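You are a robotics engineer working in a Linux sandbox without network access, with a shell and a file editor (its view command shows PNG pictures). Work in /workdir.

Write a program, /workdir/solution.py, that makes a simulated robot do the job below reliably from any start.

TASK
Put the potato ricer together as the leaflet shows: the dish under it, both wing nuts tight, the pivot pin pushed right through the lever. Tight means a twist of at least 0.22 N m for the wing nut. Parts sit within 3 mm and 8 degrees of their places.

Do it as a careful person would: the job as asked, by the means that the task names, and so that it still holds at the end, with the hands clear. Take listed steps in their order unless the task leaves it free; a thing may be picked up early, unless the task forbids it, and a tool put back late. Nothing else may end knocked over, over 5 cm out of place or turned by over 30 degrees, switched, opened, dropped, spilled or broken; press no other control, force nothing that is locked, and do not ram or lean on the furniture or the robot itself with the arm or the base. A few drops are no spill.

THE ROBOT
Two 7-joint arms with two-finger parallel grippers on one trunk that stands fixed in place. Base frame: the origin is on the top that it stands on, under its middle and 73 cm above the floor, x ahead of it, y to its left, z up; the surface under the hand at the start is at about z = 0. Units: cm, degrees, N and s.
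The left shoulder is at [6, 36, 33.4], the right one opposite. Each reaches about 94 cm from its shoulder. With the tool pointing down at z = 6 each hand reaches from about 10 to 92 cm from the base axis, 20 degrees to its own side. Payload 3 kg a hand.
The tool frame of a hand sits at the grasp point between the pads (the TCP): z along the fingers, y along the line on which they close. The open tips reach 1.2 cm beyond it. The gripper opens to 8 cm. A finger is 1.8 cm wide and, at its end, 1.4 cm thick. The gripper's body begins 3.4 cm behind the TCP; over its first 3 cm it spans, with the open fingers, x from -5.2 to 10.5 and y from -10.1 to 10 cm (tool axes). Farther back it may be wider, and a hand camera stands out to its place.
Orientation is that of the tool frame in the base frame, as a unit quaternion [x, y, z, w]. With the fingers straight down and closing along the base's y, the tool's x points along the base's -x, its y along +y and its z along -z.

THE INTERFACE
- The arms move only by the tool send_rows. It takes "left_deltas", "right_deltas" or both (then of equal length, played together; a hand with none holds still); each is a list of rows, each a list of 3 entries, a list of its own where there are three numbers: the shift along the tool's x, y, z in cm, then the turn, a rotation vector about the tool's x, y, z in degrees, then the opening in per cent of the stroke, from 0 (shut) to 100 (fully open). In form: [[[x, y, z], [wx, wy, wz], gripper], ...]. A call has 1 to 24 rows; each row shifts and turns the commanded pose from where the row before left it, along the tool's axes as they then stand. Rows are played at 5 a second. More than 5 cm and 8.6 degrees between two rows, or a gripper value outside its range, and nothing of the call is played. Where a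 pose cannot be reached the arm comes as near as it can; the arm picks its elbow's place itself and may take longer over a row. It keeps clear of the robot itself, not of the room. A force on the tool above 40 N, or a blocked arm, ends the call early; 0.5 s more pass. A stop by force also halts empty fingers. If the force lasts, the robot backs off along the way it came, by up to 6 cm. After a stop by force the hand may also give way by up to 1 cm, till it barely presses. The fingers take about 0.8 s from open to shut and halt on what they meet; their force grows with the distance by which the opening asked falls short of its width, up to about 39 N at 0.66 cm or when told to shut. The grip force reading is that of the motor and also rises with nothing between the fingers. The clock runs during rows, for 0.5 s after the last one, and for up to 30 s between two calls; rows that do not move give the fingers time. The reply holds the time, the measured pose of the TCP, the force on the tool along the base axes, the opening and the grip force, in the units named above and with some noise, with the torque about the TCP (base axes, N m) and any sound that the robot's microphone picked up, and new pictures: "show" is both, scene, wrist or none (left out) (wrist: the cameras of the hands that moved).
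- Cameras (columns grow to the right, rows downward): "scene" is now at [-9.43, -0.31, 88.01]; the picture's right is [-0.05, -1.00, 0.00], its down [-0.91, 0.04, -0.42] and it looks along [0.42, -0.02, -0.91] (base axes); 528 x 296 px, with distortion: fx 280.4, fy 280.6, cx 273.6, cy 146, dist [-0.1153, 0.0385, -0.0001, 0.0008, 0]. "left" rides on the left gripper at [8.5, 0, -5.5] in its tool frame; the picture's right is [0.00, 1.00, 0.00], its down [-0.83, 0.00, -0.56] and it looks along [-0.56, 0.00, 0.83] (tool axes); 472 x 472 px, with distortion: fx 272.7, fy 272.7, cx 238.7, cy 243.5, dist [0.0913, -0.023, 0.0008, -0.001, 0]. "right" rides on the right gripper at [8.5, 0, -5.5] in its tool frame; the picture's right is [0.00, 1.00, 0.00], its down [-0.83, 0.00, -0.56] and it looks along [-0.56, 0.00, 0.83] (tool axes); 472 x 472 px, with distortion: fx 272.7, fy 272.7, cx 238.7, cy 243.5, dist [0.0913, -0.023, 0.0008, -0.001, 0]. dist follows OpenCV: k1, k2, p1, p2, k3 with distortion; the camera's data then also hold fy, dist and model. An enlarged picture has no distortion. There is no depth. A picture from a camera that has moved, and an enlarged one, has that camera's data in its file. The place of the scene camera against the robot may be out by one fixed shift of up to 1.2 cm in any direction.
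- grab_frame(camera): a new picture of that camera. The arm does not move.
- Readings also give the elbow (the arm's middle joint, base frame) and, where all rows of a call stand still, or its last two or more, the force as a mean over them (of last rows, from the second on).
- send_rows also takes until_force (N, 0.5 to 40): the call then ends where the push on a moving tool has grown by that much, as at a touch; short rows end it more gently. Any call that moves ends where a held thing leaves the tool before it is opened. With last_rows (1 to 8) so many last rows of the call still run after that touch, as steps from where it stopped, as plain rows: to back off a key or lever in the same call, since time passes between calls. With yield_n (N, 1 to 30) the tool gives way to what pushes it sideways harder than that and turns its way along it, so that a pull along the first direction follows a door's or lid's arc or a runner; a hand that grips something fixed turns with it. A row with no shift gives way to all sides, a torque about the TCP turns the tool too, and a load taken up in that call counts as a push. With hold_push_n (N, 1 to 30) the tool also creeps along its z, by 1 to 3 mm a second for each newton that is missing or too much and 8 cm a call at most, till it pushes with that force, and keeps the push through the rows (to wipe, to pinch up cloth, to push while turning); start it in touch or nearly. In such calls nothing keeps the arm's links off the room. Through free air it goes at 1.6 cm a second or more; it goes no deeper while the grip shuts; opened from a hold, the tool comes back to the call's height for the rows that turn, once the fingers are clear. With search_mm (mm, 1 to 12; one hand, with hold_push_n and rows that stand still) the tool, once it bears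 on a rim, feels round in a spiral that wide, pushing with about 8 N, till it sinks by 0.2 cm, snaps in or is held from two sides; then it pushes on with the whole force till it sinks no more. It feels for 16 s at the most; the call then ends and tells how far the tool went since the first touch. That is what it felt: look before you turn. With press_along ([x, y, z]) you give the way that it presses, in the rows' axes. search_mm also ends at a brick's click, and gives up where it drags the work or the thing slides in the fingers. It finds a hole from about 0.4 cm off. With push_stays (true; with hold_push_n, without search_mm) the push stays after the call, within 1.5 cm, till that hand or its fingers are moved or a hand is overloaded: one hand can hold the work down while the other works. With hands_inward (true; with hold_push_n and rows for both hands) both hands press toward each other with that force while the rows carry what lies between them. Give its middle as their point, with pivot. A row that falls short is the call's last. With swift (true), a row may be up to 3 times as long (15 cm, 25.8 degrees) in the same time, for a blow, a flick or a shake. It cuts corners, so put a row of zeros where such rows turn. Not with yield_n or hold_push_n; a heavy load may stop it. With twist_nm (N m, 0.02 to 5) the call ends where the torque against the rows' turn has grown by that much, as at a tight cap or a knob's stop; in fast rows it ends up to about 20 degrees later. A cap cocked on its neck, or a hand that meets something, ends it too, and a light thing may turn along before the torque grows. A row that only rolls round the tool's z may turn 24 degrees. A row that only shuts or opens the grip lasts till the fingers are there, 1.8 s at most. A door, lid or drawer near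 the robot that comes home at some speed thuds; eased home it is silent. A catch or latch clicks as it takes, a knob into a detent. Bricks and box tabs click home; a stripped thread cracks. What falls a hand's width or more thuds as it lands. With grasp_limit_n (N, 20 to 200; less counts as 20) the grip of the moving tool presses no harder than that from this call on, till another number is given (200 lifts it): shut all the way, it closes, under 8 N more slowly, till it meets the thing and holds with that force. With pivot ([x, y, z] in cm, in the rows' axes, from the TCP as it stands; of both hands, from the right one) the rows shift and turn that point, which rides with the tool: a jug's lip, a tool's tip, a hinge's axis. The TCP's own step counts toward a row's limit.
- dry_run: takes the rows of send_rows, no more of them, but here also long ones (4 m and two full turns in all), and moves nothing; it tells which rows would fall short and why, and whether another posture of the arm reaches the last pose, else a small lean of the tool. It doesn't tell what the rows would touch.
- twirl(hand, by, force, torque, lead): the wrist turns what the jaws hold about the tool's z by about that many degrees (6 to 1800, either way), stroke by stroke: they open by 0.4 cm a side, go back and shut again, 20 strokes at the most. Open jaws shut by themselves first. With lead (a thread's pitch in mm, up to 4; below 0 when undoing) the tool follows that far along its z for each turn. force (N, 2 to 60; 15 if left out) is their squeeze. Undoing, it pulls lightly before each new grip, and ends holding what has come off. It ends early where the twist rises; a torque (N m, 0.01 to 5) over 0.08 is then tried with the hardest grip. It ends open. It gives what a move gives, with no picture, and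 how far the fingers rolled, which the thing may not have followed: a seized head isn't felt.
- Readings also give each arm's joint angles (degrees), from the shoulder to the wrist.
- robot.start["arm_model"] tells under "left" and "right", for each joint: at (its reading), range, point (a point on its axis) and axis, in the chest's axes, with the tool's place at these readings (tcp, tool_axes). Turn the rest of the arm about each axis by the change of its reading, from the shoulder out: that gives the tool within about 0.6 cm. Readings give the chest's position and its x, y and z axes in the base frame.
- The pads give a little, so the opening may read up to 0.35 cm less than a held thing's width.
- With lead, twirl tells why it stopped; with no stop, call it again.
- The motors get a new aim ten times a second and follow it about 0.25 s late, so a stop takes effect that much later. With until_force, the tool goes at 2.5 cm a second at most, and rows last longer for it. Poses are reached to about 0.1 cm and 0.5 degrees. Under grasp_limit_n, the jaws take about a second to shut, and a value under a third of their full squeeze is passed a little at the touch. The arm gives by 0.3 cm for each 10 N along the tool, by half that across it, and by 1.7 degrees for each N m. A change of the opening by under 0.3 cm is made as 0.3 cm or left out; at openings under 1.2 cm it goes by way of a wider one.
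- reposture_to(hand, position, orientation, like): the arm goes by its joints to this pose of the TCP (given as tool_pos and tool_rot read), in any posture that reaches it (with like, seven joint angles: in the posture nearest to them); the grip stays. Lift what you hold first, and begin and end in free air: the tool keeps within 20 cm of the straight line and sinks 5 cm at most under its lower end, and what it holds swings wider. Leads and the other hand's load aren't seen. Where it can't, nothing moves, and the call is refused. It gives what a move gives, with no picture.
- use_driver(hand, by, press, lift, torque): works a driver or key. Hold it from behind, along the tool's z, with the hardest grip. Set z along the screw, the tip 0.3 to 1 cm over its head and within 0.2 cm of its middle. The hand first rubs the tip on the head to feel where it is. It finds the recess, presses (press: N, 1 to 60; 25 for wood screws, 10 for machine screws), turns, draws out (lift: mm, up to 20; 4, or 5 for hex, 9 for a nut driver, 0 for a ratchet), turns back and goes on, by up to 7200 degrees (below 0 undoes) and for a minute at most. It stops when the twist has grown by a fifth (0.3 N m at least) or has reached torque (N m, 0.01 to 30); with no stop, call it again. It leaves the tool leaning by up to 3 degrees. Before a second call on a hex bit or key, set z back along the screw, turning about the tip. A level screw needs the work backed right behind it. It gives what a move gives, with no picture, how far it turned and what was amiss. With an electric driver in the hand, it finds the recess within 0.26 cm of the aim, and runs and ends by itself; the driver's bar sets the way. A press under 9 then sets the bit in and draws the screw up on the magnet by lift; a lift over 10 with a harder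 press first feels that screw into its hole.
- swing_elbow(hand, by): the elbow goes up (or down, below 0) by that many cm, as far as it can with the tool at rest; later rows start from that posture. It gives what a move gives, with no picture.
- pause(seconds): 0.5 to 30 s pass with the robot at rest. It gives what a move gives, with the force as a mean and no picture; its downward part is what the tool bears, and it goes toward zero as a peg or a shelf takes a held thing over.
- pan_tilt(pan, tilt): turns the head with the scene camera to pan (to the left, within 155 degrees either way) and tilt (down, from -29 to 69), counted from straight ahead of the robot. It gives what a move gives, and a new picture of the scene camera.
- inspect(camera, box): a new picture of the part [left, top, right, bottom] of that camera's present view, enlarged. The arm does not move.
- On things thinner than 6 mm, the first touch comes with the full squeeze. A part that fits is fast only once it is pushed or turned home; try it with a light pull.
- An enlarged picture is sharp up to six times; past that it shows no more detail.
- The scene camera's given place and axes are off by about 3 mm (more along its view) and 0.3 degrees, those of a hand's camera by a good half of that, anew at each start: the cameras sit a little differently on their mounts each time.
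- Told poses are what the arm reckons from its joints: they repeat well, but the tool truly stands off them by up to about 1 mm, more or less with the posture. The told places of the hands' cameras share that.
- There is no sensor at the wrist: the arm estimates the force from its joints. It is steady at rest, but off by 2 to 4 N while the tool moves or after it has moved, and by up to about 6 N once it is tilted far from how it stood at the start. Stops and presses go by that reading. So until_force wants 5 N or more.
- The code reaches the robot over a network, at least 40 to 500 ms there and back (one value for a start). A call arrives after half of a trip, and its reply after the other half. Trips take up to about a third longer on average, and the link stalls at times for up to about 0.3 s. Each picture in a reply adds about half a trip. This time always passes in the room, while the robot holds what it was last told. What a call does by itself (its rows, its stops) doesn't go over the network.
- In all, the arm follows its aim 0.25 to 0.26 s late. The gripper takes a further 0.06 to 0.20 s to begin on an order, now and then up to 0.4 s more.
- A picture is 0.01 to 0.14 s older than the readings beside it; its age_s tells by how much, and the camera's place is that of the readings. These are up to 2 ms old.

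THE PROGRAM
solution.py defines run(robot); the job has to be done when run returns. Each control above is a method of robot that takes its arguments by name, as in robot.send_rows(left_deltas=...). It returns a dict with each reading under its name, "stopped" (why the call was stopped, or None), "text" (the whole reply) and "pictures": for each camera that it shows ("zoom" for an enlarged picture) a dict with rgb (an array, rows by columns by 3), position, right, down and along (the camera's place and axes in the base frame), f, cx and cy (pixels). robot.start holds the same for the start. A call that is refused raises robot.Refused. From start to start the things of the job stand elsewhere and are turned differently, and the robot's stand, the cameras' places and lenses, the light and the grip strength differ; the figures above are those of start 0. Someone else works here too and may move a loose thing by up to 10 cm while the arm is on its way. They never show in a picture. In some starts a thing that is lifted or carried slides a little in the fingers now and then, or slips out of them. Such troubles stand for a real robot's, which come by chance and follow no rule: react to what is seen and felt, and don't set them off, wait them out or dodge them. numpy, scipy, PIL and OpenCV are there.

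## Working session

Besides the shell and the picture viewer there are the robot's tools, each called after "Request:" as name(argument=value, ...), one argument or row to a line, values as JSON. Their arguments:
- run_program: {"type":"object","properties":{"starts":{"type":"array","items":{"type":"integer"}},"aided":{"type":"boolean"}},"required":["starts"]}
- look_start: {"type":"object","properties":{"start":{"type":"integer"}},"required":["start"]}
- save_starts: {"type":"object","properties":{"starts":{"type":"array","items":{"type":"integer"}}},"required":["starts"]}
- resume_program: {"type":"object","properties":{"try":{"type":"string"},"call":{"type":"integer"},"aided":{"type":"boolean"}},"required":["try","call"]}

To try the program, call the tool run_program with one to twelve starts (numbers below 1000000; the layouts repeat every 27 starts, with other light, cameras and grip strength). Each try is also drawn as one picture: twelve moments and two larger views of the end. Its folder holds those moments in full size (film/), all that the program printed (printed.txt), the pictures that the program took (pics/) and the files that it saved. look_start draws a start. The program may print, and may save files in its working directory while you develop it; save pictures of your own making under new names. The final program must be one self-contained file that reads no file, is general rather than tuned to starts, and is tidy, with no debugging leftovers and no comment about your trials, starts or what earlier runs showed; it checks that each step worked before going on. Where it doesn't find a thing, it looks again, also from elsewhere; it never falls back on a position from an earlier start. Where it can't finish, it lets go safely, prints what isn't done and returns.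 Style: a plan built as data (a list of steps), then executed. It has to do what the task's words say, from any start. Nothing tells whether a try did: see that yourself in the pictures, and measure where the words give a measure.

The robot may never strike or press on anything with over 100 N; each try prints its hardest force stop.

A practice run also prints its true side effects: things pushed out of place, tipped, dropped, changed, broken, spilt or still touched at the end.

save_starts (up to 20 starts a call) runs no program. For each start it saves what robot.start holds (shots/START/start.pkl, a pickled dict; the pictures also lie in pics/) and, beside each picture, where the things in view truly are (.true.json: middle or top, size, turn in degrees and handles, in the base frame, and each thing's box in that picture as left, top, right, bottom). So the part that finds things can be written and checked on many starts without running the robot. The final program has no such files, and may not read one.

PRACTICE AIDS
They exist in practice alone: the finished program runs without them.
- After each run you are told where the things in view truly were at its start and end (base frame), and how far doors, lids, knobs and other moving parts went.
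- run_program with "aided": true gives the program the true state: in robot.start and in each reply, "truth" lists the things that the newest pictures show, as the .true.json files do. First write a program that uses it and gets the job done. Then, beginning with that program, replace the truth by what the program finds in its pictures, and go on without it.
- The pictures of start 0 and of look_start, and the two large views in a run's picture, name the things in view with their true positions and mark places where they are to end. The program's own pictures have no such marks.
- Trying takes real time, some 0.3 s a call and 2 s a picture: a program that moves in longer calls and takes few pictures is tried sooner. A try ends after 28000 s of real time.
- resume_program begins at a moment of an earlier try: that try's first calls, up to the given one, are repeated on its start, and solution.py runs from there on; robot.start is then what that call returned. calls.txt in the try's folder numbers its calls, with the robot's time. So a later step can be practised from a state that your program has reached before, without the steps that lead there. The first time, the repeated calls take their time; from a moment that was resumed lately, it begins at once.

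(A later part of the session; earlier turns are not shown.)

```bash
cd /workdir; cat dev/src/e_view.py dev/src/f_find.py
```

```text
# ---------------------------------------------------------------- pictures

class View:
    """A picture, its camera, and what of the robot stands in its way."""

    def __init__(self, picture, pose=None, balls=np.zeros((0, 4)), hand=()):
        self.rgb = picture["rgb"].astype(np.float32)
        axes = np.array([picture[key] for key in ("right", "down", "along")]).T
        self.pose = frame(picture["position"], axes) if pose is None else pose
        self.focus = np.array([picture["f"], picture.get("fy", picture["f"])])
        self.centre = np.array([picture["cx"], picture["cy"]])
        self.distortion = picture.get("dist")
        self.size = np.array(self.rgb.shape[1::-1])
        self.blank = self.rgb.max(-1) < 0
        self.balls, self.hand = balls, hand
        self.extent, self.maps = None, {}

    @property
    def eye(self):
        return self.pose[:3, 3]

    def scale(self, point):
        """Pixels to the cm at a point."""
        return self.focus[0] / max(1.0, (point - self.eye) @ self.pose[:3, 2])

    def project(self, points):
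        local = (points - self.eye) @ self.pose[:3, :3]
        slopes = local[..., :2] / np.maximum(local[..., 2:], 1e-3)
        if self.distortion is not None:
            square = np.minimum((slopes ** 2).sum(-1, keepdims=True), 2.5)
            slopes = slopes * (1 + self.distortion[0] * square + self.distortion[1] * square ** 2)
        return self.centre + self.focus * slopes

    def read(self, image, pixels):
        """The values of a map of this picture at the nearest pixels."""
        pixels = np.rint(pixels).astype(int).clip(0, self.size - 1)
        return image[pixels[..., 1], pixels[..., 0]]

    def sample(self, pixels):
        pixels = pixels.astype(np.float32)
        return cv2.remap(self.rgb, pixels[..., 0], pixels[..., 1], cv2.INTER_LINEAR, borderMode=cv2.BORDER_REPLICATE)

    def shows(self, points, things=()):
        """Which points lie in the picture, with neither the robot nor one of the things before them."""
        pixels = self.project(points)
        seen = ((pixels >= 3) & (pixels <= self.size - 4)).all(-1) & ~self.read(self.blank, pixels)
        rays = self.eye - points
        for x, y, z, radius in self.balls:
            share = ((((x, y, z) - points) * rays).sum(-1) / (rays ** 2).sum(-1)).clip(0, 1)
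            seen &= length(points + share[:, None] * rays - (x, y, z)) > radius
        seen &= ~touches(self.hand, points, rays, 0)
        for thing in things:
            seen &= ~touches(thing.model.shapes, carry(inverse(thing.pose), points), rays @ thing.pose[:3, :3], -0.02)
        return seen

    def open(self):
        """The pixels through which the table is not hidden by the robot."""
        if "open" not in self.maps:
            pixels = grid(*(np.arange(0, size, 4) + 1.5 for size in self.size[::-1]))[:, ::-1]
            seen = self.shows(self.on_table(pixels)).reshape(len(range(0, self.size[1], 4)), -1)
            self.maps["open"] = seen.repeat(4, 0).repeat(4, 1)[:self.size[1], :self.size[0]]
        return self.maps["open"]

    def on_table(self, pixels):
        rays = np.c_[(pixels - self.centre) / self.focus, np.ones(len(pixels))] @ self.pose[:3, :3].T
        return self.eye + rays * (self.eye[2] / np.maximum(-rays[:, 2:], 1e-3))

    def grain(self, blur):
        """The direction of the edge at each pixel as a complex number of twice its angle, near 0 where there is none."""
        blur = max(0.8, round(2 * blur) / 2)
        if blur not in self.maps:
            width = min(2.5, 0.5 + 0.4 * blur)
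            smooth = cv2.GaussianBlur(self.rgb, (0, 0), width)
            slope = cv2.Sobel(smooth, cv2.CV_32F, 1, 0) + 1j * cv2.Sobel(smooth, cv2.CV_32F, 0, 1)
            steep = np.sqrt((np.abs(slope) ** 2).sum(-1)) + 1e-3
            ridge = (steep - 0.8 * cv2.GaussianBlur(steep, (0, 0), 3.5 * width)).clip(0) ** 2
            floor = (1.2 * np.median(steep[~self.blank][::7]) + 8 / width) ** 2
            grain = (slope ** 2).sum(-1) / steep ** 2 * ridge / (ridge + floor) * ~self.blank
            grain = cv2.GaussianBlur(grain.real, (0, 0), 0.6 * blur) + 1j * cv2.GaussianBlur(grain.imag, (0, 0), 0.6 * blur)
            self.maps[blur] = grain / np.hypot(np.abs(grain), 0.45 * width / blur)
        return self.maps[blur]

    def paint(self, name):
        """Which pixels could be of this colour or pattern."""
        if name not in self.maps:
            red, green, blue = np.moveaxis(np.log(cv2.GaussianBlur(self.rgb, (0, 0), 1) + 10), -1, 0)
            scale = np.clip(self.scale(self.on_table(self.size[None] / 2)[0]), 3, 100)
            coarse = cv2.resize(self.rgb.max(-1).clip(0, 255).astype(np.uint8), None, fx=1 / scale, fy=1 / scale)
            usual = cv2.resize(cv2.medianBlur(coarse, 13), tuple(self.size)) if self.extent else np.percentile(coarse, 65)
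            bright = np.maximum(red, blue) - np.log(usual + 10.0)
            grey = (np.abs(red - green - 0.05) < 0.25) & (np.abs(blue - green + 0.2) < 0.28)
            grain = self.grain(1)
            busy = cv2.blur(np.abs(grain), (int(7 * scale),) * 2)
            local = cv2.blur(np.dstack([np.abs(grain), grain.real, grain.imag]), (int(1.5 * scale),) * 2)
            self.maps.update(red=red - green > 0.5, blue=blue - red > 0.05, black=grey & (bright < -0.55),
                             brass=(blue - green < -0.7) & (red - green < 0.5), grey=grey, print=grey & (busy > 0.12),
                             holes=local[..., 0] - length(local[..., 1:]) > 0.15)
        return self.maps[name]

    def covered(self, things, grow):
        """The pixels taken up by things, and those within grow cm of them."""
        mask = np.zeros(self.blank.shape, np.uint8)
        for thing in things:
            width = 1 + int(2 * grow * self.scale(thing.pose[:3, 3]))
            for shape in thing.model.shapes:
                pixels = self.project(carry(thing.pose @ shape.pose, shape.edges(1e3 * Z, 0.7)[:, :3]))
                hull = cv2.convexHull(pixels.clip(-5e3, 5e3).round().astype(np.int32))
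                cv2.fillConvexPoly(mask, hull, 1)
                cv2.polylines(mask, [hull], True, 1, width)
        return mask > 0


def plan_view(tiles, low, high, scale):
    """Pictures taken from one place, joined into one that looks straight down on the table from there."""
    eye = tiles[0].eye
    columns, rows = np.arange(high[1], low[1], -1 / scale), np.arange(high[0], low[0], -1 / scale)
    view = View(dict(rgb=np.zeros((len(rows), len(columns), 3)), position=eye, right=-Y, down=-X, along=-Z,
                     f=scale * eye[2], cx=(high[1] - eye[1]) * scale, cy=(high[0] - eye[0]) * scale),
                balls=tiles[0].balls, hand=tiles[0].hand)
    weights = np.zeros(view.blank.shape, np.float32)
    for tile in tiles:
        tile_lens, own_lens = (np.array([[each.focus[0], 0, each.centre[0]], [0, each.focus[1], each.centre[1]], Z])
                               for each in (tile, view))
        warp = tile_lens @ tile.pose[:3, :3].T @ view.pose[:3, :3] @ np.linalg.inv(own_lens)
        pixels = grid(*(np.arange(size) for size in tile.blank.shape)).reshape(*tile.blank.shape, 2)
        ramp = np.minimum(pixels, np.array(tile.blank.shape) - 1 - pixels).min(-1).clip(0, 25).astype(np.float32)
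        rgb, weight = (cv2.warpPerspective(image, warp, tuple(view.size), flags=cv2.INTER_LINEAR | cv2.WARP_INVERSE_MAP)
                       for image in (tile.rgb, ramp))
        shared = (weights > 0) & (weight > 0)
        if shared.sum() > 200:
            rgb *= np.median(view.rgb[shared] / weights[shared, None] / (rgb[shared] + 0.5), axis=0)
        view.rgb += weight[..., None] * rgb
        weights += weight
    view.extent = tuple(zip(low, high))
    view.rgb /= np.maximum(weights, 1e-6)[..., None]
    view.blank = cv2.dilate(np.uint8(weights == 0), np.ones((7, 7))) > 0
    return view


# ---------------------------------------------------------------- fitting a part to a picture

class Outline:
    """The edges of a thing that a picture can show."""

    def __init__(self, view, thing, others=(), spacing=5):
        self.view = view
        self.scale = view.scale(carry(thing.pose, thing.model.middle))
        points, directions = thing.model.edges(carry(inverse(thing.pose), view.eye), max(0.1, spacing / self.scale))
        seen = view.shows(carry(thing.pose, points), [each for each in others if each is not thing])
        self.points, self.directions = points[seen], directions[seen]
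        self.share = seen.sum() / max(1, len(seen))

    def project(self, pose):
        """Pixels, unit normals and weights of the edge points; edges that run along the view count little."""
        pixels = self.view.project(carry(pose, self.points))
        along = (self.view.project(carry(pose, self.points + 0.01 * self.directions)) - pixels) / 0.01
        return pixels, unit(along)[:, ::-1] * (1, -1), np.minimum(1, length(along) / self.scale)

    def agreement(self, pose, blur=1.0, shifts=np.zeros((1, 3))):
        """How well the picture's edges follow the outline, from 0 to 1, for each shift of the pose."""
        _, normals, weights = self.project(pose)
        pixels = self.view.project(carry(pose, self.points) + shifts[:, None])
        found = self.view.read(self.view.grain(blur), pixels)
        return (found @ (weights * (normals[:, 0] - 1j * normals[:, 1]) ** 2)).real / max(weights.sum(), 1e-6)

    def search(self, pose, reach):
        """The best pose within a reach along the part's x, y and z and in degrees about its z."""
        arc = np.radians(length(self.points[:, :2]).max())
        reach = np.multiply(reach, (1, 1, 1, arc))
        while True:
            step = max(reach.max() / 7, 1.2 / self.scale)
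            *offsets, arcs = [step * np.arange(-count, count + 1) for count in np.round(reach / step)]
            shifts = grid(*offsets) @ pose[:3, :3].T
            turned = [pose @ turn(Z, yaw) for yaw in arcs / arc]
            scores = np.array([self.agreement(each, 0.7 * step * self.scale, shifts) for each in turned])
            which, where = np.unravel_index(scores.argmax(), scores.shape)
            pose = frame(shifts[where]) @ turned[which]
            if step < max(0.08, 2.5 / self.scale):
                return pose
            reach = np.minimum(reach, 1.5 * step)

    def crossings(self, pose, stride):
        """Where the picture has edges across each edge point, in cm, and how clear they are."""
        pixels, normals, weights = self.project(pose)
        across = np.arange(-9, 10)[:, None] * stride * self.scale * normals[:, None]
        profile = sum(self.view.sample(pixels[:, None] + across + side * normals[:, None, ::-1] * (1, -1))
                      for side in (-2, -1, 0, 1, 2)) / 5
        slope = length(profile[:, 2:] - profile[:, :-2])
        before, here, after = slope[:, :-2], slope[:, 1:-1], slope[:, 2:]
        places = np.arange(-7, 8) + ((after - before) / np.maximum(4 * here - 2 * before - 2 * after, 1e-6)).clip(-0.5, 0.5)
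        floor = 3 * np.percentile(slope, 25) + 2
        clear = here ** 2 / (here ** 2 + floor ** 2) * np.sqrt(here / (here.max(1, keepdims=True) + 1e-6))
        rates = np.array([((self.view.project(carry(pose @ twist(0.01 * step), self.points)) - pixels) * normals).sum(1)
                          for step in np.eye(6)]).T / 0.01 / self.scale
        return places * stride, clear * ((here >= before) & (here > after)), weights, rates

    def refine(self, pose, expected, doubt):
        """The pose that fits best, given the standard deviations of the expected one."""
        stride = max(0.018, 0.7 / self.scale)
        prior = np.diag(1 / np.square(doubt))
        for widths in ((5, 4, 3, 3), (3, 2.5, 2, 2, 1.6, 1.6)):
            places, clear, weights, rates = self.crossings(pose, stride)
            offset, step = untwist(inverse(expected) @ pose), np.zeros(6)
            for width in widths:
                votes = clear * np.exp(-0.5 * ((places - (rates @ step)[:, None]) / (width * stride)) ** 2)
                total = votes.sum(1) + 1e-9
                trust = weights * total / (total + 0.15) * 15 / len(weights) / (1.5 * stride) ** 2
                information = rates.T @ (trust[:, None] * rates)
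                step = np.linalg.solve(information + prior,
                                       rates.T @ (trust * (votes * places).sum(1) / total) - prior @ offset)
            pose = pose @ twist(step)
        return pose


# ---------------------------------------------------------------- finding parts

Match = namedtuple("Match", "score pose")
NO_MATCH = Match(0.0, None)
ON_TABLE = np.array([1, 1, 0.15, 0.3, 0.3, 6])
CLUTTER_HEIGHT = 7.0


def best(matches):
    return max(matches, key=lambda match: match.score, default=NO_MATCH)


def fit(view, thing, others, reach, doubt, certain=False):
    """The thing's pose in a picture, and how well the picture bears it out, from 0 to 1. Unless it is certain to be
    there, its colours count too, and how much of it shows."""
    model, trial = thing.model, thing.at(thing.pose)
    others = [each for each in others if each is not thing]
    for settle in (lambda: outline.search(trial.pose, reach), lambda: outline.refine(trial.pose, thing.pose, doubt)):
        outline = Outline(view, trial, others)
        if len(outline.points) < 8:
            return Match(0.0, thing.pose)
        trial.pose = settle()
    agreement = outline.agreement(trial.pose, 0.8 + 0.03 * outline.scale)[0]
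    if certain:
        return Match(agreement * min(1, len(outline.points) / 40), trial.pose)
    points = trial.cloud()
    seen = view.shows(points, others + [trial])
    colours = [view.read(view.paint(paint), view.project(points[seen & (model.paints == paint)]))
               for paint in {shape.paint for shape in model.shapes[:2]}]
    colour = min([each.mean() for each in colours if len(each)], default=0.5)
    return Match(agreement * min(1, 0.2 + 1.5 * colour) * min(1, 0.3 + outline.share), trial.pose)


def fit_resting(view, thing, others, distance, angle):
    """The same for a part that rests on the table, within a distance and a turn of where it is thought to be."""
    rest, model = min(thing.attitudes(), key=lambda each: length(each[0][2, :3] - thing.pose[2, :3]))
    lying = Thing(thing.name, level(thing.pose @ inverse(rest)), model)
    score, pose = fit(view, lying, [each for each in others if each is not thing],
                      (distance, distance, 0, angle * bool(model.symmetry)), ON_TABLE)
    return Match(score, level(pose) @ rest)


def fit_held(view, thing, others, tool, yaws, rolls, distance):
    """The same for a part in the fingers. It may have slid along the pads, rolled between them by about one of some
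    angles, and turned about its own axis by about one of some others."""
    jaws, matches = tool @ turn(X, 90), []
    for yaw, roll in itertools.product(yaws, rolls):
        inside = inverse(jaws) @ thing.pose @ turn(Z, yaw)
        start = Thing(thing.name, jaws @ turn(Z, roll), thing.model.moved(inside))
        doubt = np.array([0.6 * distance, 0.6 * distance, 0.12, 1.2, 2, 5])
        score, pose = fit(view, start, others, (distance, distance, 0.2, 6), doubt, certain=True)
        matches.append(Match(score, pose @ inside))
    return best(matches)


def scan(view, model, known, count):
    """The poses on the table where a plan view looks most like the top of a part."""
    scale = view.scale(np.zeros(3))
    step = max(model.radius / 14, 2 / scale)
    points, directions = model.edges(1e3 * Z, 2.5 * step)
    top = ~touches(model.shapes, points + 0.1 * Z, 0 * points + 99 * Z, 0.02) & (np.abs(directions[:, 2]) < 0.9)
    points, directions = points[top], directions[top]
    patch = model.cloud[model.paints == model.paints[0]]
    patch = patch[::1 + len(patch) // 16]
    bare = view.open() & ~view.covered(known, 0.2)
    grain, painted = view.grain(0.7 * step * scale) * bare, view.paint(model.paints[0]) & bare
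    detail = np.abs(view.grain(1)) * bare
    spots = grid(*(np.arange(low, high, step) for low, high in view.extent), [0])
    pixels, size = view.project(spots + model.middle[2] * Z), (int(2 * model.radius * scale),) * 2
    busy, coloured = (view.read(cv2.boxFilter(np.float32(each), -1, size, normalize=False), pixels) / scale
                      for each in (detail, painted))
    sweep = 360 / model.symmetry if model.symmetry else 1
    yaws = spaced(0, sweep, np.degrees(1.7 * step / model.radius))
    spots = spots[(busy > 0.3 * len(points) * step) & (coloured > model.radius * scale / 2)]
    scores = np.zeros((len(spots), len(yaws)))
    for index, yaw in enumerate(yaws):
        edge, ahead, inside, outside = (each @ rotation(Z, yaw).T for each in (
            points, points + 0.01 * directions, patch, model.surroundings[::2]))
        likely = view.read(painted, view.project(inside + spots[:, None])).mean(1) > 0.25
        here = spots[likely, None]
        pixels = view.project(edge + here)
        along = unit(view.project(ahead + here) - pixels)
        match = (view.read(grain, pixels) * (along[..., 1] + 1j * along[..., 0]) ** 2).real.mean(1)
        around = 1 - view.read(detail, view.project(outside + here)).mean(1)
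        scores[likely, index] = match / (0.4 + 0.6 * view.read(bare, pixels).mean(1)) * around ** (6 / model.radius)
    poses = []
    while len(poses) < count and scores.size and scores.max() > 0:
        where, which = np.unravel_index(scores.argmax(), scores.shape)
        poses.append(flat(*spots[where, :2], yaws[which]))
        turned = np.abs((yaws - yaws[which] + sweep / 2) % sweep - sweep / 2)
        scores[np.ix_(length(spots - spots[where]) < model.radius, (turned < 60) | (model.symmetry != 1))] = 0
    return poses, step


def specks(view, known, count):
    """The spots where a plan view shows something small and grey by itself, with sharp edges in all directions."""
    def spread(image, size):
        return cv2.GaussianBlur(np.float32(image), (0, 0), size * scale)

    scale = view.scale(np.zeros(3))
    grey = np.log(cv2.GaussianBlur(view.rgb, (0, 0), 0.8).sum(-1) + 30)
    slope = cv2.Sobel(grey, cv2.CV_32F, 1, 0) + 1j * cv2.Sobel(grey, cv2.CV_32F, 0, 1)
    slope *= view.open() & ~view.covered(known, 0.6)
    grain = slope ** 2 / (np.abs(slope) + 1e-6)
    near, wide = (spread(np.abs(slope), size) - np.hypot(spread(grain.real, size), spread(grain.imag, size))
                  for size in (0.7, 2.5))
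    strength = near / (wide + 0.05) * np.minimum(1, 5 * spread(view.paint("grey"), 0.7))
    peaks = np.argwhere((strength == cv2.dilate(strength, np.ones((int(4 * scale),) * 2))) & (strength > 0.1))
    spots = view.on_table(peaks[np.argsort(-strength[tuple(peaks.T)])[:count], ::-1])
    return spots + (view.eye - spots) / view.eye[2]


def turned_starts(thing, spot, ways):
    """A part at a spot on the table in all the ways in which it can lie, roughly."""
    return [thing.at(flat(*spot[:2], yaw) @ rest) for rest, model in ways
            for yaw in range(0, 360 // (model.symmetry or 360), 36)]


def isolation(view, thing, known):
    """How bare the table is round a thing, from 0 to 1."""
    band = view.covered([thing], 2) & ~view.covered([thing, *known], 0.7) & view.open()
    return 1 - np.abs(view.grain(1)[band]).sum() / (1 + band.sum())


def overlaps(thing, others):
    own = thing.cloud()[:, :2]
    taken = [FIXTURES.cloud[FIXTURES.cloud[:, 2] < 4, :2]] + [each.cloud()[:, :2] for each in others]
    return any((cKDTree(first).query(second, distance_upper_bound=0.5)[0] < 0.5).mean() > 0.3
               for points in taken for first, second in ((own, points), (points, own)))


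def rate(view, starts, known, distance, angle):
    """How well a plan view bears out a part that lies by itself on the table, near one of some poses."""
    score, pose = best(fit_resting(view, thing, known, distance, angle) for thing in starts)
    found = starts[0].at(pose)
    return Match(score * isolation(view, found, known) ** min(3, 12 / found.model.radius), pose)


def candidates(view, thing, known, ways):
    """Where a plan view may show a part, resting in one of some ways, apart from the known things."""
    found = []
    if thing.name == "nut":
        found += [rate(view, turned_starts(thing, spot, ways), known, 1.4, 20) for spot in specks(view, known, 4)]
    else:
        for rest, model in ways:
            poses, step = scan(view, model, known, 4)
            found += [rate(view, [thing.at(pose @ rest)], known, 1.5 * step, np.degrees(2 * step / model.radius))
                      for pose in poses]
    return [match for match in found if not overlaps(thing.at(match.pose), known)]


def confirm(views, thing, known):
    """How well all the views that show its place bear out a part; those from near by count most."""
    weights = [view.shows(thing.cloud(), known).mean() ** 2 * 40 / view.eye[2] for view in views]
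    votes, pose = 0.0, None
    for index in np.argsort(weights)[::-1]:
        view, weight = views[index], weights[index]
        if weight > 0.05:
            distance = 1.5 if pose is None or view.eye[2] > 60 else 0.5
            start = thing if pose is None else thing.at(pose)
            match = rate(view, [start], known, distance, 30 / thing.model.radius)
            votes, pose = votes + weight * match.score, match.pose if pose is None else pose
    return Match(votes / (sum(weights) + 0.15), thing.pose if pose is None else pose)


def identify(views, thing, known, ways, likelihood):
    """The place that the views bear out best for a part, given how likely each place is beforehand."""
    def weighed(match):
        return Match(match.score * likelihood(match.pose), match.pose)

    found = sorted((weighed(match) for view in views for match in candidates(view, thing, known, ways)),
                   key=lambda match: -match.score)
    chosen = []
    for match in found:
        gaps = [apart(match.pose, each.nearest(each.pose, match.pose)) for each in chosen]
        if match.score > 0.4 * found[0].score and not any(np.less(gap, (1.5, 15)).all() for gap in gaps):
            chosen.append(thing.at(match.pose))
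    rated = [weighed(confirm(views, each, known)) for each in chosen[:6]]
    print("identify", thing.name, " ".join("%.2f@%.0f,%.0f/%.0f" % (m.score, *m.pose[:2, 3], tilt_of(m.pose)) for m in sorted(rated, key=lambda m: -m.score)[:3]))  # DEBUG
    return best(rated)


def chart(views, things):
    """Points that stand for whatever else is on the table, and the spots where nothing can be put down.
    What stands as far back as the leaflet is taken to be as tall."""
    xs, ys = np.arange(-10.0, 76), np.arange(-90.0, 91)
    cells = grid(xs, ys, [0])
    plain, busy, beside = np.zeros((3, len(cells)), bool)
    for view in views:
        marked = (np.abs(view.grain(1)) > 0.6) | ~view.paint("grey") | view.paint("black")
        seen, pixels = view.shows(cells), view.project(cells)
        known = view.covered(things, 1.8)
        marked = view.read(cv2.blur(np.float32(marked & ~known & view.open()), (19, 19)) > 0.12, pixels)
        known = view.read(known, pixels)
        plain |= seen & ~marked & ~known
        busy |= seen & marked & ~known
        beside |= seen & view.read(view.covered([each for each in things if each.name != "leaflet"], 1.8), pixels)
    busy = cv2.morphologyEx(np.uint8(busy & ~plain).reshape(len(xs), -1), cv2.MORPH_OPEN, np.ones((3, 3))).ravel() > 0
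    leaflet = next(each for each in things if each.name == "leaflet")
    tops = (1.75 * carry(inverse(leaflet.pose), cells)[:, 1]).clip(CLUTTER_HEIGHT, leaflet.model.high[2] + 1)
    clutter = [cells[busy] + share * np.outer(tops[busy], Z) for share in (1, 0.75, 0.5, 0.25)]
    return np.vstack(clutter), cells[busy | ~(plain | beside)]
```

```bash
cd /workdir; cat dev/src/g_robot.py dev/src/h_eyes.py
```

```text
# ---------------------------------------------------------------- the robot

class Body:
    """The link to the robot, with its latest readings."""

    def __init__(self, robot, room):
        self.robot, self.room = robot, room
        self.readings = {}
        self.note(robot.start)
        self.lenses = dict(robot.start["pictures"])

    def note(self, reply):
        self.readings.update(reply)
        self.room.joints = {side: np.array(self.readings[side + "_joint angles"]) for side in SIDES}

    def call(self, control, **arguments):
        try:
            reply = getattr(self.robot, control)(**arguments)
        except self.robot.Refused as refusal:
            raise Refusal(f"{control} was refused: {refusal}") from refusal
        self.note(reply)
        return reply

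    def zoom(self, camera, pixels):
        """An enlarged picture of the part of a camera's view that holds these pixels."""
        size = np.array(self.lenses[camera]["rgb"].shape[1::-1])
        low, high = pixels.min(0).clip(0, size), pixels.max(0).clip(0, size)
        span = size * np.clip(((high - low) / size).max(), 1 / 6, 1)
        corner = np.clip((low + high - span) / 2, 0, size - span)
        box = np.r_[corner, corner + span].round().astype(int).tolist()
        return self.call("inspect", camera=camera, box=box)["pictures"]["zoom"]


class Arm:
    """One arm with its gripper and camera."""

    def __init__(self, body, side):
        self.body, self.room, self.side = body, body.room, side
        self.opening = FULL_OPENING
        self.mount = MOUNT
        self.held = self.hold = self.grasp = self.task = None
        self.way_out = 0.0
        self.regrip = False

    def reading(self, name):
        return self.body.readings[f"{self.side}_{name}"]

    @property
    def pose(self):
        return frame(self.reading("tool_pos"), Rotation.from_quat(self.reading("tool_rot")).as_matrix())

    @property
    def joints(self):
        return self.room.joints[self.side]

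    @property
    def width(self):
        return self.reading("gripper_width")

    def row(self, step=np.zeros(6)):
        return [step[:3].tolist(), step[3:].tolist(), 100 * min(1.0, self.opening / FULL_OPENING)]

    def rows(self, start, end, stride):
        size, angle = apart(start, end)
        count = max(1, int(np.ceil(max(size / stride, angle / 8))))
        poses = [between(start, end, index / count) for index in range(count + 1)]
        return [self.row(untwist(inverse(first) @ second)) for first, second in zip(poses, poses[1:])]

    def send(self, rows, **options):
        """Play rows; tells whether they were stopped."""
        for first in range(0, len(rows), 24):
            if self.call("send_rows", **{self.side + "_deltas": rows[first:first + 24]}, **options):
                return True
        return False

    def call(self, control, **arguments):
        """Use a control that moves the arm, minding what it holds; tells whether the move was stopped."""
        stopped, thing = self.body.call(control, **arguments)["stopped"], self.held
        if thing:
            thing.pose = self.pose @ self.hold
            if self.width < max(0.15, 0.3 * self.grasp.width) or "left the tool" in (stopped or ""):
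                self.held, self.task, thing.lost = None, None, True
                raise Slip(f"the {thing.name} slipped out of the {self.side} hand")
        return bool(stopped)

    def attempt(self, *goals, stride=4.0, **options):
        """Go through goals in straight lines; tells whether the tool got there unhindered."""
        poses = [self.pose, *goals]
        stopped = self.send([row for leg in zip(poses, poses[1:]) for row in self.rows(*leg, stride)], **options)
        size, angle = apart(self.pose, goals[-1])
        return not stopped and size < 0.8 and angle < 3

    def move(self, *goals, **options):
        if not self.attempt(*goals, **options):
            raise Trouble(f"the {self.side} hand was held up")

    def grip(self, opening, **options):
        self.opening = opening
        self.send([self.row()], **options)

    def roll(self, angle, stride, lead=0.0, **options):
        """Turn about the tool's z, advancing by lead for each full turn; tells whether that was stopped."""
        count = max(1, int(np.ceil(abs(angle) / stride)))
        return self.send([self.row(np.array([0, 0, lead / 360, 0, 0, 1]) * angle / count)] * count, **options)

    def swing(self, joints):
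        """Go to a posture through free air."""
        self.withdraw()
        if np.abs(joints - self.joints).max() < 1:
            return
        load = carry(self.hold, self.held.model.cloud[::8]) if self.held else np.zeros((0, 3))
        space = Space(self.room, self.side, [self.held], other_rests=False)
        for posture in space.route(self.joints, joints, load):
            self.reposture(posture)

    def reposture(self, joints, halvings=3):
        """Go straight to a posture; in two halves if the robot refuses the whole."""
        pose = tool_pose(self.side, joints)
        try:
            stopped = self.call("reposture_to", hand=self.side, position=pose[:3, 3].tolist(), like=joints.tolist(),
                                orientation=Rotation.from_matrix(pose[:3, :3]).as_quat().tolist())
        except Refusal:
            if not halvings:
                raise
            for posture in ((self.joints + joints) / 2, joints):
                self.reposture(posture, halvings - 1)
        else:
            if stopped or apart(self.pose, pose)[0] > 1.5:
                raise Trouble(f"the {self.side} arm was held up")

    def enter(self, way, opening):
        """Go along a way from above, all but its last pose."""
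        self.task = way.poses[-1]
        self.swing(way.posture)
        self.way_out, self.opening = way.poses[0][2, 3], opening
        self.move(*way.poses[:-1])

    def withdraw(self):
        """Go straight up to where the hand came down from."""
        rise, self.way_out = self.way_out - self.pose[2, 3], 0.0
        if rise > 0.5:
            self.attempt(shift(z=min(rise, 1.5)) @ self.pose, shift(z=rise) @ self.pose, stride=3)

    def rest(self):
        if np.abs(self.joints - REST).max() > 8:
            self.swing(REST)

    def view(self):
        """The whole view of the hand's camera, without a new picture."""
        pose = self.pose @ self.mount
        hand = [block(*box, pose=self.pose) for box in np.add(finger_boxes(self.width) + HAND_BOXES[:1], (-0.1, 0.1))]
        return View(self.body.lenses[self.side], pose, self.room.screens(pose[:3, 3]), hand + FIXTURES.shapes)

    def look(self, points, border=0.0):
        """A picture by the hand's camera, enlarged to these points and a border round them."""
        wide = self.view()
        around = np.vstack([points + border * way for way in (X, -X, Y, -Y)])
        return View(self.body.zoom(self.side, wide.project(around)), wide.pose, wide.balls, wide.hand)

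    def calibrate(self):
        """Find how the camera sits on the hand, from where it shows the pads."""
        self.grip(3.0)
        pads = Model([block((-0.9, 0.9), sorted((side * (self.width / 2 + inner), side * (self.width / 2 + outer))),
                            (-0.6, 0.92), "black")
                      for side in (-1, 1) for inner, outer in ((0.02, 0.95), (0.95, 1.42))])
        thing = Thing("pads", self.pose, pads)
        view = self.look(thing.cloud(), 0.7)
        view.hand = ()
        score, pose = fit(view, thing, [], (0.7, 0.7, 0.7, 0), np.array([1, 1, 1, 1e-3, 1e-3, 1e-3]))
        self.mount = inverse(pose) @ self.pose @ self.mount
        print("mount", self.side, (self.mount - MOUNT)[:3, 3], round(score, 2))  # DEBUG


# ---------------------------------------------------------------- looking

KIT = ["dish", "bridge", "cradle", "lever", "pin", "sieve", "barrel", "plunger", "spacer", "spacer", "nut", "nut"]
TABLE = ((-8, -85), (90, 85))
LOOKOUTS = [(16, 58), (42, 48), (14, 0), (42, 0), (42, -48), (16, -58)]
LOOKOUT_HEIGHT = 42.0
HEAD_TILT = 64
LEAST_FROM_AFAR = {"leaflet": 0.25, "pin": 0.12, "nut": 0.14}
CLEAR_MATCH = 0.5
FAIR_MATCH = 0.3
POOR_MATCH = 0.2
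ON_STAND = np.array([0.4, 0.4, 0.1, 0.2, 0.2, 1.5])
PERCHED = np.array([0.6, 0.6, 0.6, 6, 6, 6])

# How far a part that sits in its place may seem to be shifted along its axes and turned about them.
SNUG = (0.4, 0.4, 0.4, 4.5, 4.5, 4)
PLAY = {"bridge": (0.4, 0.4, 0.4, 13, 4, 4), "nut": (0.4, 0.4, 0.4, 5, 5, 8), "lever": (0.3, 1.3, 0.1, 1, 4, 2)}


class Eyes:
    """Keeps the places of the things up to date."""

    def __init__(self, body, arms):
        self.body, self.room, self.arms = body, body.room, arms
        self.mistaken = []

    def mosaic(self, camera, wide, low, high):
        """A plan view of a rectangle of the table, put together from enlarged pictures."""
        pixels = wide.project(grid(*zip(low, high), [0]))
        first, last = pixels.min(0).clip(0, wide.size), pixels.max(0).clip(0, wide.size)
        span = wide.size * wide.focus[0] / (480 + 4.2 * wide.eye[2])
        counts = np.ceil((last - first) / span / 0.95).clip(1).astype(int)
        corners = grid(*(np.linspace(*each) for each in zip(first, last - span, counts)))
        tiles = [View(self.body.zoom(camera, np.array([corner, corner + span])), wide.pose, wide.balls, wide.hand)
                 for corner in corners]
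        return plan_view(tiles, low, high, 9)

    def overview(self):
        """The table as the head's camera sees it."""
        for arm in self.arms.values():
            arm.rest()
        picture = self.body.lenses["scene"] = self.body.call("pan_tilt", pan=0, tilt=HEAD_TILT)["pictures"]["scene"]
        wide = View(picture, balls=self.room.screens(np.array(picture["position"])), hand=FIXTURES.shapes)
        return self.mosaic("scene", wide, *TABLE)

    def lookout(self, x, y):
        """The table round a spot as a hand's camera sees it from high up: a list of one view, or of none."""
        target, options = np.array([x, y, 0]), []
        middle = target + (np.clip(32 - x, -14, 16), 0, LOOKOUT_HEIGHT)
        for side in (side for side in SIDES if not self.arms[side].held):
            space = Space(self.room, side)
            for eye, yaw in itertools.product(middle + grid((-5, 5), (-10, 0, 10), [0]), range(0, 360, 30)):
                along = unit(target - eye)
                right = unit(np.cross(along, rotation(Z, yaw) @ X))
                camera = frame(eye, np.array([right, np.cross(along, right), along]).T)
                options.append(space.follow([camera @ inverse(MOUNT)], FULL_OPENING))
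        way = cheapest(options)
        if way is None:
            return []
        arm = self.arms[way.side]
        self.arms[other(arm.side)].rest()
        arm.swing(way.posture)
        if arm.opening < FULL_OPENING:
            arm.grip(FULL_OPENING)
        return [self.mosaic(arm.side, arm.view(), (x - 25, y - 30), (x + 25, y + 30))]

    def recognise(self, views, thing, known, ways, spread):
        """Where the views show a part that is more likely within some spread of its present pose; or None."""
        def likelihood(pose):
            errors = sum(thing.name == name and length(pose[:2, 3] - spot) < 2 for name, spot in self.mistaken)
            return 0.6 ** errors / (1 + max(0, length((pose - thing.pose)[:2, 3]) / spread - 1) ** 2)

        score, pose = identify(views, thing, known, ways, likelihood)
        return pose if score > LEAST_FROM_AFAR.get(thing.name, 0.17) else None

    def add(self, views, name, near, spread):
        thing = Thing(name, near)
        thing.pose = self.recognise(views, thing, self.room.present(), thing.attitudes()[:1], spread)
        if thing.pose is not None:
            self.room.things.append(thing)
        return thing.pose is not None

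    def survey(self):
        """Find the leaflet, the kit and the free places on the table."""
        self.room.things = []
        views = [self.overview()]
        if not (self.add(views, "stand", shift(30), 100) and self.add(views, "leaflet", self.room.stand.pose, 50)):
            raise Trouble("the stand or the leaflet was not found")
        stand, missing = self.room.stand, KIT
        spots = sorted(LOOKOUTS, key=lambda spot: length(spot - stand.pose[:2, 3]))
        for group in (spots[:4], spots[4:]):
            views += [view for spot in sorted(group, key=LOOKOUTS.index) for view in self.lookout(*spot)]
            stand.pose = confirm(views, stand, self.room.present(stand)).pose
            missing = [name for name in missing if not self.add(views, name, stand.pose, 50)]
            if not missing:
                self.room.clutter, self.room.unusable = chart(views, self.room.things)
                return
        raise Trouble("not found: " + ", ".join(missing))

    def seek(self, thing):
        """Find a part that is not where it was thought to be; others near it may have moved as well."""
        near, views = thing.pose[:2, 3], []
        whole, parts = (self.room.assembly(), self.room.fitted()) if thing.name == "stand" else (thing, [])
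        spots = [near] + sorted(LOOKOUTS, key=lambda spot: length(spot - near))
        for group in (spots[:1], spots[1:2], spots[2:4], spots[4:]):
            views += [view for spot in group for view in self.lookout(*spot)]
            for each in self.room.loose():
                if each is not thing and not each.lost and not self.is_held(each) and views:
                    self.review(views, each)
            pose = self.recognise(views, whole, self.room.present(thing, *parts), whole.attitudes(), 30)
            if pose is not None:
                self.room.put(thing, pose)
                return
        raise Trouble(f"the {thing.name} was not found")

    def is_held(self, thing):
        return any(arm.held is thing for arm in self.arms.values())

    def review(self, views, thing):
        """Follow a part that has been pushed, if its place is in plain view and empty."""
        known = self.room.present(thing)
        if max(view.shows(thing.cloud(), known).mean() for view in views) > 0.9 and confirm(views, thing, known).score < 0.1:
            pose = self.recognise(views, thing, known, thing.attitudes(), 10)
            if pose is not None:
                self.room.put(thing, pose)

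    def locate(self, arm, thing):
        """Find a part exactly, from close above where it was thought to be; tells whether it is there."""
        view, others = arm.look(thing.cloud(), 2.5), self.room.present(thing)
        if thing.cloud()[:, 2].min() > 1:
            match = fit(view, thing, others, (0.7, 0.7, 0.7, 0), PERCHED)
        else:
            match = fit_resting(view, thing, others, 1.5, 10)
            if match.score < CLEAR_MATCH:
                middle = carry(thing.pose, thing.model.middle)
                starts = turned_starts(thing, middle, thing.attitudes()) if thing.name in ("nut", "pin") else [
                    thing.at(frame(middle) @ turn(Z, yaw) @ frame(-middle) @ thing.pose) for yaw in (-25, 25)]
                match = best([match] + [fit_resting(view, each, others, 1.5, 19) for each in starts])
        if match.score < FAIR_MATCH:
            print("not located", thing.name, round(match.score, 2))  # DEBUG
            self.mistaken.append((thing.name, thing.pose[:2, 3]))
            return False
        self.room.put(thing, match.pose)
        note("located", thing, match.score)  # DEBUG
        return True

    def gauge_hold(self, arm):
        """Measure how the held part sits in the fingers; tells whether that is much as it was thought.
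        The lever is left out: the camera has it edge on."""
        thing, before = arm.held, arm.hold
        if thing.name == "lever":
            return True
        view, others = arm.look(thing.cloud(), 1.2), self.room.present(thing)
        match = fit_held(view, thing, others, arm.pose, range(-8, 9, 4) if thing.name == "cradle" else [0], [0], 0.7)
        if match.score < FAIR_MATCH:
            slid = fit_held(view, thing, others, arm.pose, [0], range(-48, 49, 12), 1.4)
            match = slid if slid.score > 1.2 * match.score + 0.08 else match
        print("hold", thing.name, untwist(inverse(arm.pose) @ match.pose @ inverse(before)), round(match.score, 2))  # DEBUG
        if match.score > 0.1:
            thing.pose, arm.hold = match.pose, inverse(arm.pose) @ match.pose
        note("held", thing, match.score)  # DEBUG
        return np.less(apart(inverse(before), inverse(arm.hold)), (0.5, 4)).all()

    def gauge_stand(self, arm, guide, seat):
        """Correct the place of the stand, and of all that is on it, by a guide that has its seat on it.
        If the guide does not show well, make sure at least that the whole has not been moved."""
        stand = self.room.stand
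        thing = Thing(guide, stand.pose @ seat)
        others = [each for each in self.room.present(stand) if each.name != guide]
        match = fit(arm.look(thing.cloud(), 1.5), thing, others, (0.7, 0.7, 0, 2 * bool(thing.model.symmetry)), ON_STAND)
        print("guide", guide, untwist(inverse(thing.pose) @ match.pose), round(match.score, 2))  # DEBUG
        if match.score < FAIR_MATCH:
            thing, others = self.room.assembly(), self.room.present(stand, *self.room.fitted())
            view = arm.look(thing.cloud(), 1.5)
            match = best(fit(view, thing, others, size * np.array([1, 1, 0, 4]), ON_STAND * (size, size, 1, 1, 1, size), True)
                         for size in (0.5, 2.5))
            print("whole", untwist(inverse(thing.pose) @ match.pose), round(match.score, 2))  # DEBUG
            if match.score < FAIR_MATCH:
                self.seek(stand)
                raise Trouble("the stand was not seen where it was thought to be")
            if np.less(apart(thing.pose, match.pose), (0.35, 2)).all():
                return
        self.room.put(stand, level(match.pose) @ inverse(level(thing.pose)) @ stand.pose)
        note("stand", stand, match.score)  # DEBUG

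    def gauge_nut(self, arm, nut):
        """Measure where a wing nut sits on its stud, and how it is turned."""
        view, doubt = arm.look(nut.cloud(), 1.2), np.array([0.3, 0.3, 0.5, 0.5, 0.5, 20])
        starts = [nut.at(nut.pose @ turn(Z, yaw)) for yaw in range(0, 180, 30)]
        match = best(fit(view, each, [], (0.5, 0.5, 0.9, 16), doubt) for each in starts)
        print("nut", untwist(inverse(nut.pose) @ match.pose), match.pose[2, 3].round(2), round(match.score, 2))  # DEBUG
        if match.score < FAIR_MATCH:
            self.seek(self.room.stand)
            raise Trouble("the wing nut was not seen on its stud")
        nut.pose = shift(z=match.pose[2, 3]) @ level(match.pose)
        note("nut", nut, match.score)  # DEBUG

    def gauge_lever(self, arm, lever):
        """Measure where the lever lies along its slots."""
        view, doubt = arm.look(lever.cloud(), 1), np.array([0.2, 0.6, 0.02, 0.1, 0.1, 0.5])
        match = fit(view, lever, self.room.present(), (0.2, 1.5, 0, 0), doubt, certain=True)
        print("lever", untwist(inverse(lever.pose) @ match.pose), round(match.score, 2))  # DEBUG
        if match.score > FAIR_MATCH:
            lever.pose = lever.pose @ shift(y=(inverse(lever.pose) @ match.pose)[1, 3])
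        note("lever", lever, match.score)  # DEBUG

    def find_on_stand(self, arm, thing, play, rise):
        """Where a part is that has either slid to its seat, where it has some play, or stopped up to rise above it."""
        view, others = arm.look(np.vstack([thing.cloud(), thing.cloud() + rise * Z]), 1), self.room.present(thing)
        reach, doubt = (*0.8 * play[:3], 0), 0.5 * play
        starts = [thing.at(thing.pose @ turn(X, tilt)) for tilt in spaced(-play[3], play[3], 10)]
        seated = best(fit(view, each, others, reach, doubt) for each in starts)
        print("seat", thing.name, untwist(inverse(thing.pose) @ seated.pose), round(seated.score, 2))  # DEBUG
        if seated.score > CLEAR_MATCH:
            return seated
        starts = [thing.at(shift(z=height) @ thing.pose) for height in spaced(0, rise + 1, 1.5)]
        perched = best(fit(view, each, others, (1, 1, 0.8, 0), PERCHED) for each in starts)
        print("perched", thing.name, untwist(inverse(thing.pose) @ perched.pose), round(perched.score, 2))  # DEBUG
        return perched if perched.score > 1.3 * seated.score + 0.1 else seated

    def check_seat(self, arm, thing, rise=0.0, least=POOR_MATCH):
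        """Make sure that a part that was let go sits in its place, with a second look from higher up if in doubt."""
        play, match = np.array(PLAY.get(thing.name, SNUG)), NO_MATCH
        for lift in (0, 5):
            if lift:
                arm.move(shift(z=lift) @ arm.pose)
            match = best([self.find_on_stand(arm, thing, play, rise), match])
            if match.score > least and np.less(np.abs(untwist(inverse(thing.pose) @ match.pose)), play + 0.2)[:5].all():
                note("seated", thing, match.score)  # DEBUG
                return
        thing.pose, thing.lost = thing.pose if match.score < least else match.pose, match.score < least
        raise Trouble(f"the {thing.name} does not sit in its place")
```

```bash
cd /workdir; cat dev/src/i_hands.py
```

```text
# ---------------------------------------------------------------- carrying

Grasp = namedtuple("Grasp", "cost pose width opening")
Goal = namedtuple("Goal", "poses hover")
Carry = namedtuple("Carry", "cost grasp way")
TOUCH = 7.0
TIP_GAP = 0.1
PITCHES = (0, -15, 15, -30, 30, -45, 45, -60, 60)
NOWHERE = np.zeros((0, 3))


def off_table(pose, opening):
    """A tool pose, raised as far as the fingertips need."""
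    return shift(z=max(0, TIP_GAP - tip_height(pose, opening))) @ pose


@functools.lru_cache(None)
def grasps(name):
    """The ways to hold a part, the handiest first."""
    model, found = MODELS[name], []
    for cost, yaw, point, lean, width, opening in GRIPS[name]:
        flips = (0,) if model.symmetry != 1 and not any(point[:2]) else (0, 180)
        for flip, pitch in itertools.product(flips, PITCHES):
            pose = turn(Z, yaw) @ frame(point) @ turn(X, lean) @ DOWN @ turn(Z, flip) @ turn(Y, pitch)
            pose = off_table(pose, opening) if abs(lean) < 45 else pose
            if box_gap(HAND_BOXES, carry(inverse(pose), model.cloud)).min() > 0.25:
                found.append(Grasp(cost + 2 * (pitch / 15) ** 2, pose, width, opening))
    return sorted(found, key=lambda grasp: grasp.cost)


def stances(thing, grasp):
    """The tool poses in which a part can be gripped from above as it lies, each with the part's pose in the hand."""
    found = []
    flips = [np.eye(4)] + [flip for name, flip in FLIPS.items() if name == thing.name]
    for pose in (each for flip in flips for each in thing.alike(thing.pose @ flip)):
        exact = pose @ grasp.pose
        if exact[2, 2] < -0.4 and abs(exact[2, 1]) < 0.42:
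            end = off_table(exact, grasp.opening)
            passing = (shift(z=rise) @ end for rise in (0, 1, 2, 3))
            if end[2, 3] < exact[2, 3] + 0.8 and (tilt_of(pose) < 20 or all(
                    box_gap(finger_boxes(grasp.opening), carry(inverse(each), thing.cloud())).min() > 0.1
                    for each in passing)):
                found.append((end, inverse(end) @ pose))
    return found


def reach_penalty(points, near=36.0, far=68.0):
    """By how much points on the table lie out of the easy reach of both arms."""
    radii = [length((points - SHOULDER * MIRROR[side])[..., :2]) for side in SIDES]
    return sum(np.clip(near - radius, 0, None) + np.clip(radius - far, 0, None) for radius in radii)


class Hands:
    """Picks parts up and puts them down."""

    def __init__(self, room, arms, eyes):
        self.room, self.arms, self.eyes = room, arms, eyes

    def holder(self):
        return next((arm for arm in self.arms.values() if arm.held), None)

    def plan(self, thing, goal, skip=()):
        """The arm, grasp and way down that serve best to take a part and bring it to its goal, if any; or None."""
        spaces = {side: Space(self.room, side, [thing, *skip]) for side in SIDES}
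        plan = Carry(np.inf, None, None)
        for grasp, side in itertools.product(grasps(thing.name), SIDES):
            if grasp.cost + 2 >= plan.cost:
                break
            ends = [end for end, _ in stances(thing, grasp)]
            hover = 5.5 + max([0] + [thing.cloud()[:, 2].max() - end[2, 3] for end in ends])
            there = spaces[side].from_above(ends, hover, grasp.opening)
            if there and grasp.cost + there.cost < plan.cost:
                back = there._replace(cost=0) if goal is None else spaces[side].from_above(
                    [pose @ grasp.pose for pose in goal.poses], goal.hover, grasp.opening)
                if back and grasp.cost + there.cost + back.cost < plan.cost:
                    plan = Carry(grasp.cost + there.cost + back.cost, grasp, there)
        print("plan", thing.name, plan.way and plan.way.side, round(plan.cost, 1), plan.grasp and plan.grasp.cost)  # DEBUG
        return plan if plan.way else None

    def start_on(self, way, opening):
        """Bring a hand to hover over the end of a way, with the other one out of its way: the arm."""
        self.arms[other(way.side)].rest()
        self.arms[way.side].enter(way, opening)
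        return self.arms[way.side]

    def reach(self, paths, opening, skip):
        """Bring a hand to the start of the best of some paths, each a cost and tool poses: the arm and those poses."""
        spaces = [Space(self.room, side, skip) for side in SIDES]
        ways = [(cost, space.follow(poses, opening)) for space in spaces for cost, poses in paths]
        way = cheapest(way._replace(cost=way.cost + cost) for cost, way in ways if way)
        if way is None:
            raise Trouble(f"no hand reaches the {skip[0].name}")
        arm = self.start_on(way._replace(poses=way.poses[:2]), opening)
        arm.task = way.poses[-1]
        return arm, way.poses

    def aim(self, thing, goal):
        """Bring a hand right over a part: the arm, its grasp and its stance; None if there is no way."""
        for _ in range(6):
            if thing.lost:
                self.eyes.seek(thing)
            plan = self.plan(thing, goal)
            if plan is None:
                return None
            grasp, (*_, above, planned) = plan.grasp, plan.way.poses
            arm = self.start_on(plan.way, grasp.opening)
            thing.lost = not self.eyes.locate(arm, thing)
            for end, hold in [] if thing.lost else stances(thing, grasp):
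                poses = [shift(z=above[2, 3] - planned[2, 3]) @ end, end]
                if np.less(apart(planned, end), (2.5, 9)).all() and Space(self.room, arm.side, [thing]).follow(
                        poses, grasp.opening):
                    arm.move(poses[0])
                    return arm, grasp, (end, hold)
        raise Trouble(f"found no way to take the {thing.name}")

    def close_on(self, arm, thing, grasp, end):
        arm.task = end
        if not arm.attempt(end, stride=0.5, until_force=10) and arm.pose[2, 3] > end[2, 3] + 0.25:
            raise Trouble(f"the fingers met something on the way to the {thing.name}")
        arm.grasp = grasp
        arm.grip(0)
        print("grip", thing.name, arm.width, arm.reading("finger_force"))  # DEBUG
        if abs(arm.width - grasp.width) > min(0.6, 0.6 * grasp.width):
            arm.grip(grasp.opening)
            raise Trouble(f"the fingers did not close properly on the {thing.name}")

    def take(self, thing, goal):
        """Pick a part up so that it can be brought to its goal: the arm that holds it, or None if none can."""
        aimed = self.aim(thing, goal)
        if aimed is None:
            return None
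        arm, grasp, (end, hold) = aimed
        self.close_on(arm, thing, grasp, end)
        arm.held, arm.hold, arm.regrip = thing, hold, False
        arm.withdraw()
        self.eyes.gauge_hold(arm)
        return arm

    def bring(self, arm, goal):
        """Bring the held part to hover over its goal; tells whether there is a way."""
        for _ in range(3):
            ends = [off_table(pose @ inverse(arm.hold), arm.grasp.opening) for pose in goal.poses]
            way = Space(self.room, arm.side, [arm.held]).from_above(ends, goal.hover, arm.grasp.opening)
            if way is None:
                return False
            self.start_on(way, 0)
            if self.eyes.gauge_hold(arm):
                return True
        raise Trouble(f"the {arm.held.name} does not stay still in the fingers")

    def insert(self, arm, end, way, feel):
        """Push the held part gently along a way till the tool is at its end, feeling round for the hole where it is
        stopped, if asked to; tells how far it stayed short."""
        def short():
            return (end - arm.pose)[:3, 3] @ way

        for _ in range(8):
            before = short()
            arm.attempt(frame(-way * before) @ end, frame(way * 0.25) @ end, stride=0.3, until_force=TOUCH)
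            print("lower", arm.held.name, round(short(), 2), (arm.pose - end)[:3, 3], arm.reading("wrist_force"), mark())  # DEBUG
            if short() > 0.3 and feel:
                arm.send([arm.row()] * 2, hold_push_n=TOUCH, search_mm=3, press_along=(way @ arm.pose[:3, :3]).tolist())
                print("felt", arm.held.name, round(short(), 2), (arm.pose - end)[:3, 3], arm.reading("wrist_force"), mark())  # DEBUG
                end = frame(way * short()) @ arm.pose
            if short() < 0.3 or short() > before - 0.3 or feel:
                break
        return short()

    def lower(self, arm, seat, entry, feel=False):
        """Lower the held part to its seat, gently from the height of entry over it on; tells how far it stayed short."""
        end = off_table(arm.held.nearest(seat, arm.held.pose) @ inverse(arm.hold), arm.grasp.opening)
        arm.move(shift(z=entry + 0.5) @ end, stride=1)
        return self.insert(arm, end, -Z, feel)

    def let_go(self, arm, thing, pose):
        arm.held = None
        self.room.put(thing, thing.nearest(pose, thing.pose))
        arm.grip(arm.grasp.opening)
        arm.move(shift(z=4) @ arm.pose if abs(arm.pose[2, 1]) < 0.5 else arm.pose @ shift(z=-4), stride=1)

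    def free_places(self, thing, keep_clear):
        """Upright poses on the table where a part is out of the way and in easy reach, the best first."""
        taken = np.vstack([self.room.unusable, keep_clear, FIXTURES.cloud]
                          + [each.cloud() for each in self.room.present(thing)])
        tree = cKDTree(taken[:, :2])
        spots = grid(np.arange(8.0, 62, 2), np.arange(-50.0, 51, 2), [0])
        spots = spots[(self.room.wall_gap(spots) > 8 + thing.model.radius) & (tree.query(spots[:, :2])[0] > 3)]
        turns = range(0, 360 // thing.model.symmetry, 45) if thing.model.symmetry else [0]
        poses = [flat(x, y, yaw_of(thing.pose) + yaw) for x, y, _ in spots for yaw in turns]
        gaps = np.array([tree.query(carry(pose, thing.model.cloud[::5])[:, :2])[0].min() for pose in poses])
        places = np.array(poses)[:, :3, 3]
        costs = (reach_penalty(places) + 2 * np.clip(6 - gaps, 0, None) + length(places - thing.pose[:3, 3]) / 30
                 + np.clip(22 - length(places - self.room.stand.pose[:3, 3]), 0, None) / 2)
        chosen = []
        for index in np.argsort(costs):
            if gaps[index] > 2.5 and all(max(np.divide(apart(poses[index], each), (6, 60))) > 1 for each in chosen):
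                chosen.append(poses[index])
                if len(chosen) == 8:
                    break
        return chosen

    def uncover(self, thing, keep_clear):
        """Move the neighbours that keep the hands from a part."""
        if thing.lost:
            self.eyes.seek(thing)
        near = sorted((each for each in self.room.loose() if each is not thing and not each.lost),
                      key=lambda each: length(each.pose[:3, 3] - thing.pose[:3, 3]))[:4]
        sets = (group for count in range(3) for group in itertools.combinations(near, count))
        for group in sets:
            if self.plan(thing, None, group) and all(self.plan(each, None) for each in group):
                for each in group:
                    self.put_aside(each, np.vstack([keep_clear, carry(level(thing.pose), circle(10, 0, 2)[:, :3])]))
                return
        raise Trouble(f"no hand can get at the {thing.name}")

    def put_aside(self, thing, keep_clear=NOWHERE):
        """Stand a part on a free spot of the table."""
        if not self.holder():
            self.uncover(thing, keep_clear)
        for place in self.free_places(thing, keep_clear):
            goal = Goal(thing.alike(place), 4.0)
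            arm = self.holder() or self.take(thing, goal)
            if arm and self.bring(arm, goal):
                if self.lower(arm, place, 1.5) < 1.5:
                    self.let_go(arm, thing, place)
                    print("aside", thing.name, place[:2, 3])  # DEBUG
                    return
                arm.withdraw()
        raise Trouble(f"found no place to put the {thing.name} down")

    def fetch(self, thing, goal):
        """Bring a part to hover over its goal, by way of the table if it takes another grasp: the arm that holds it."""
        for _ in range(3):
            arm = self.holder() or self.take(thing, goal)
            if arm and self.bring(arm, goal):
                return arm
            self.put_aside(thing)
        raise Trouble(f"found no way to bring the {thing.name} to its place")
```

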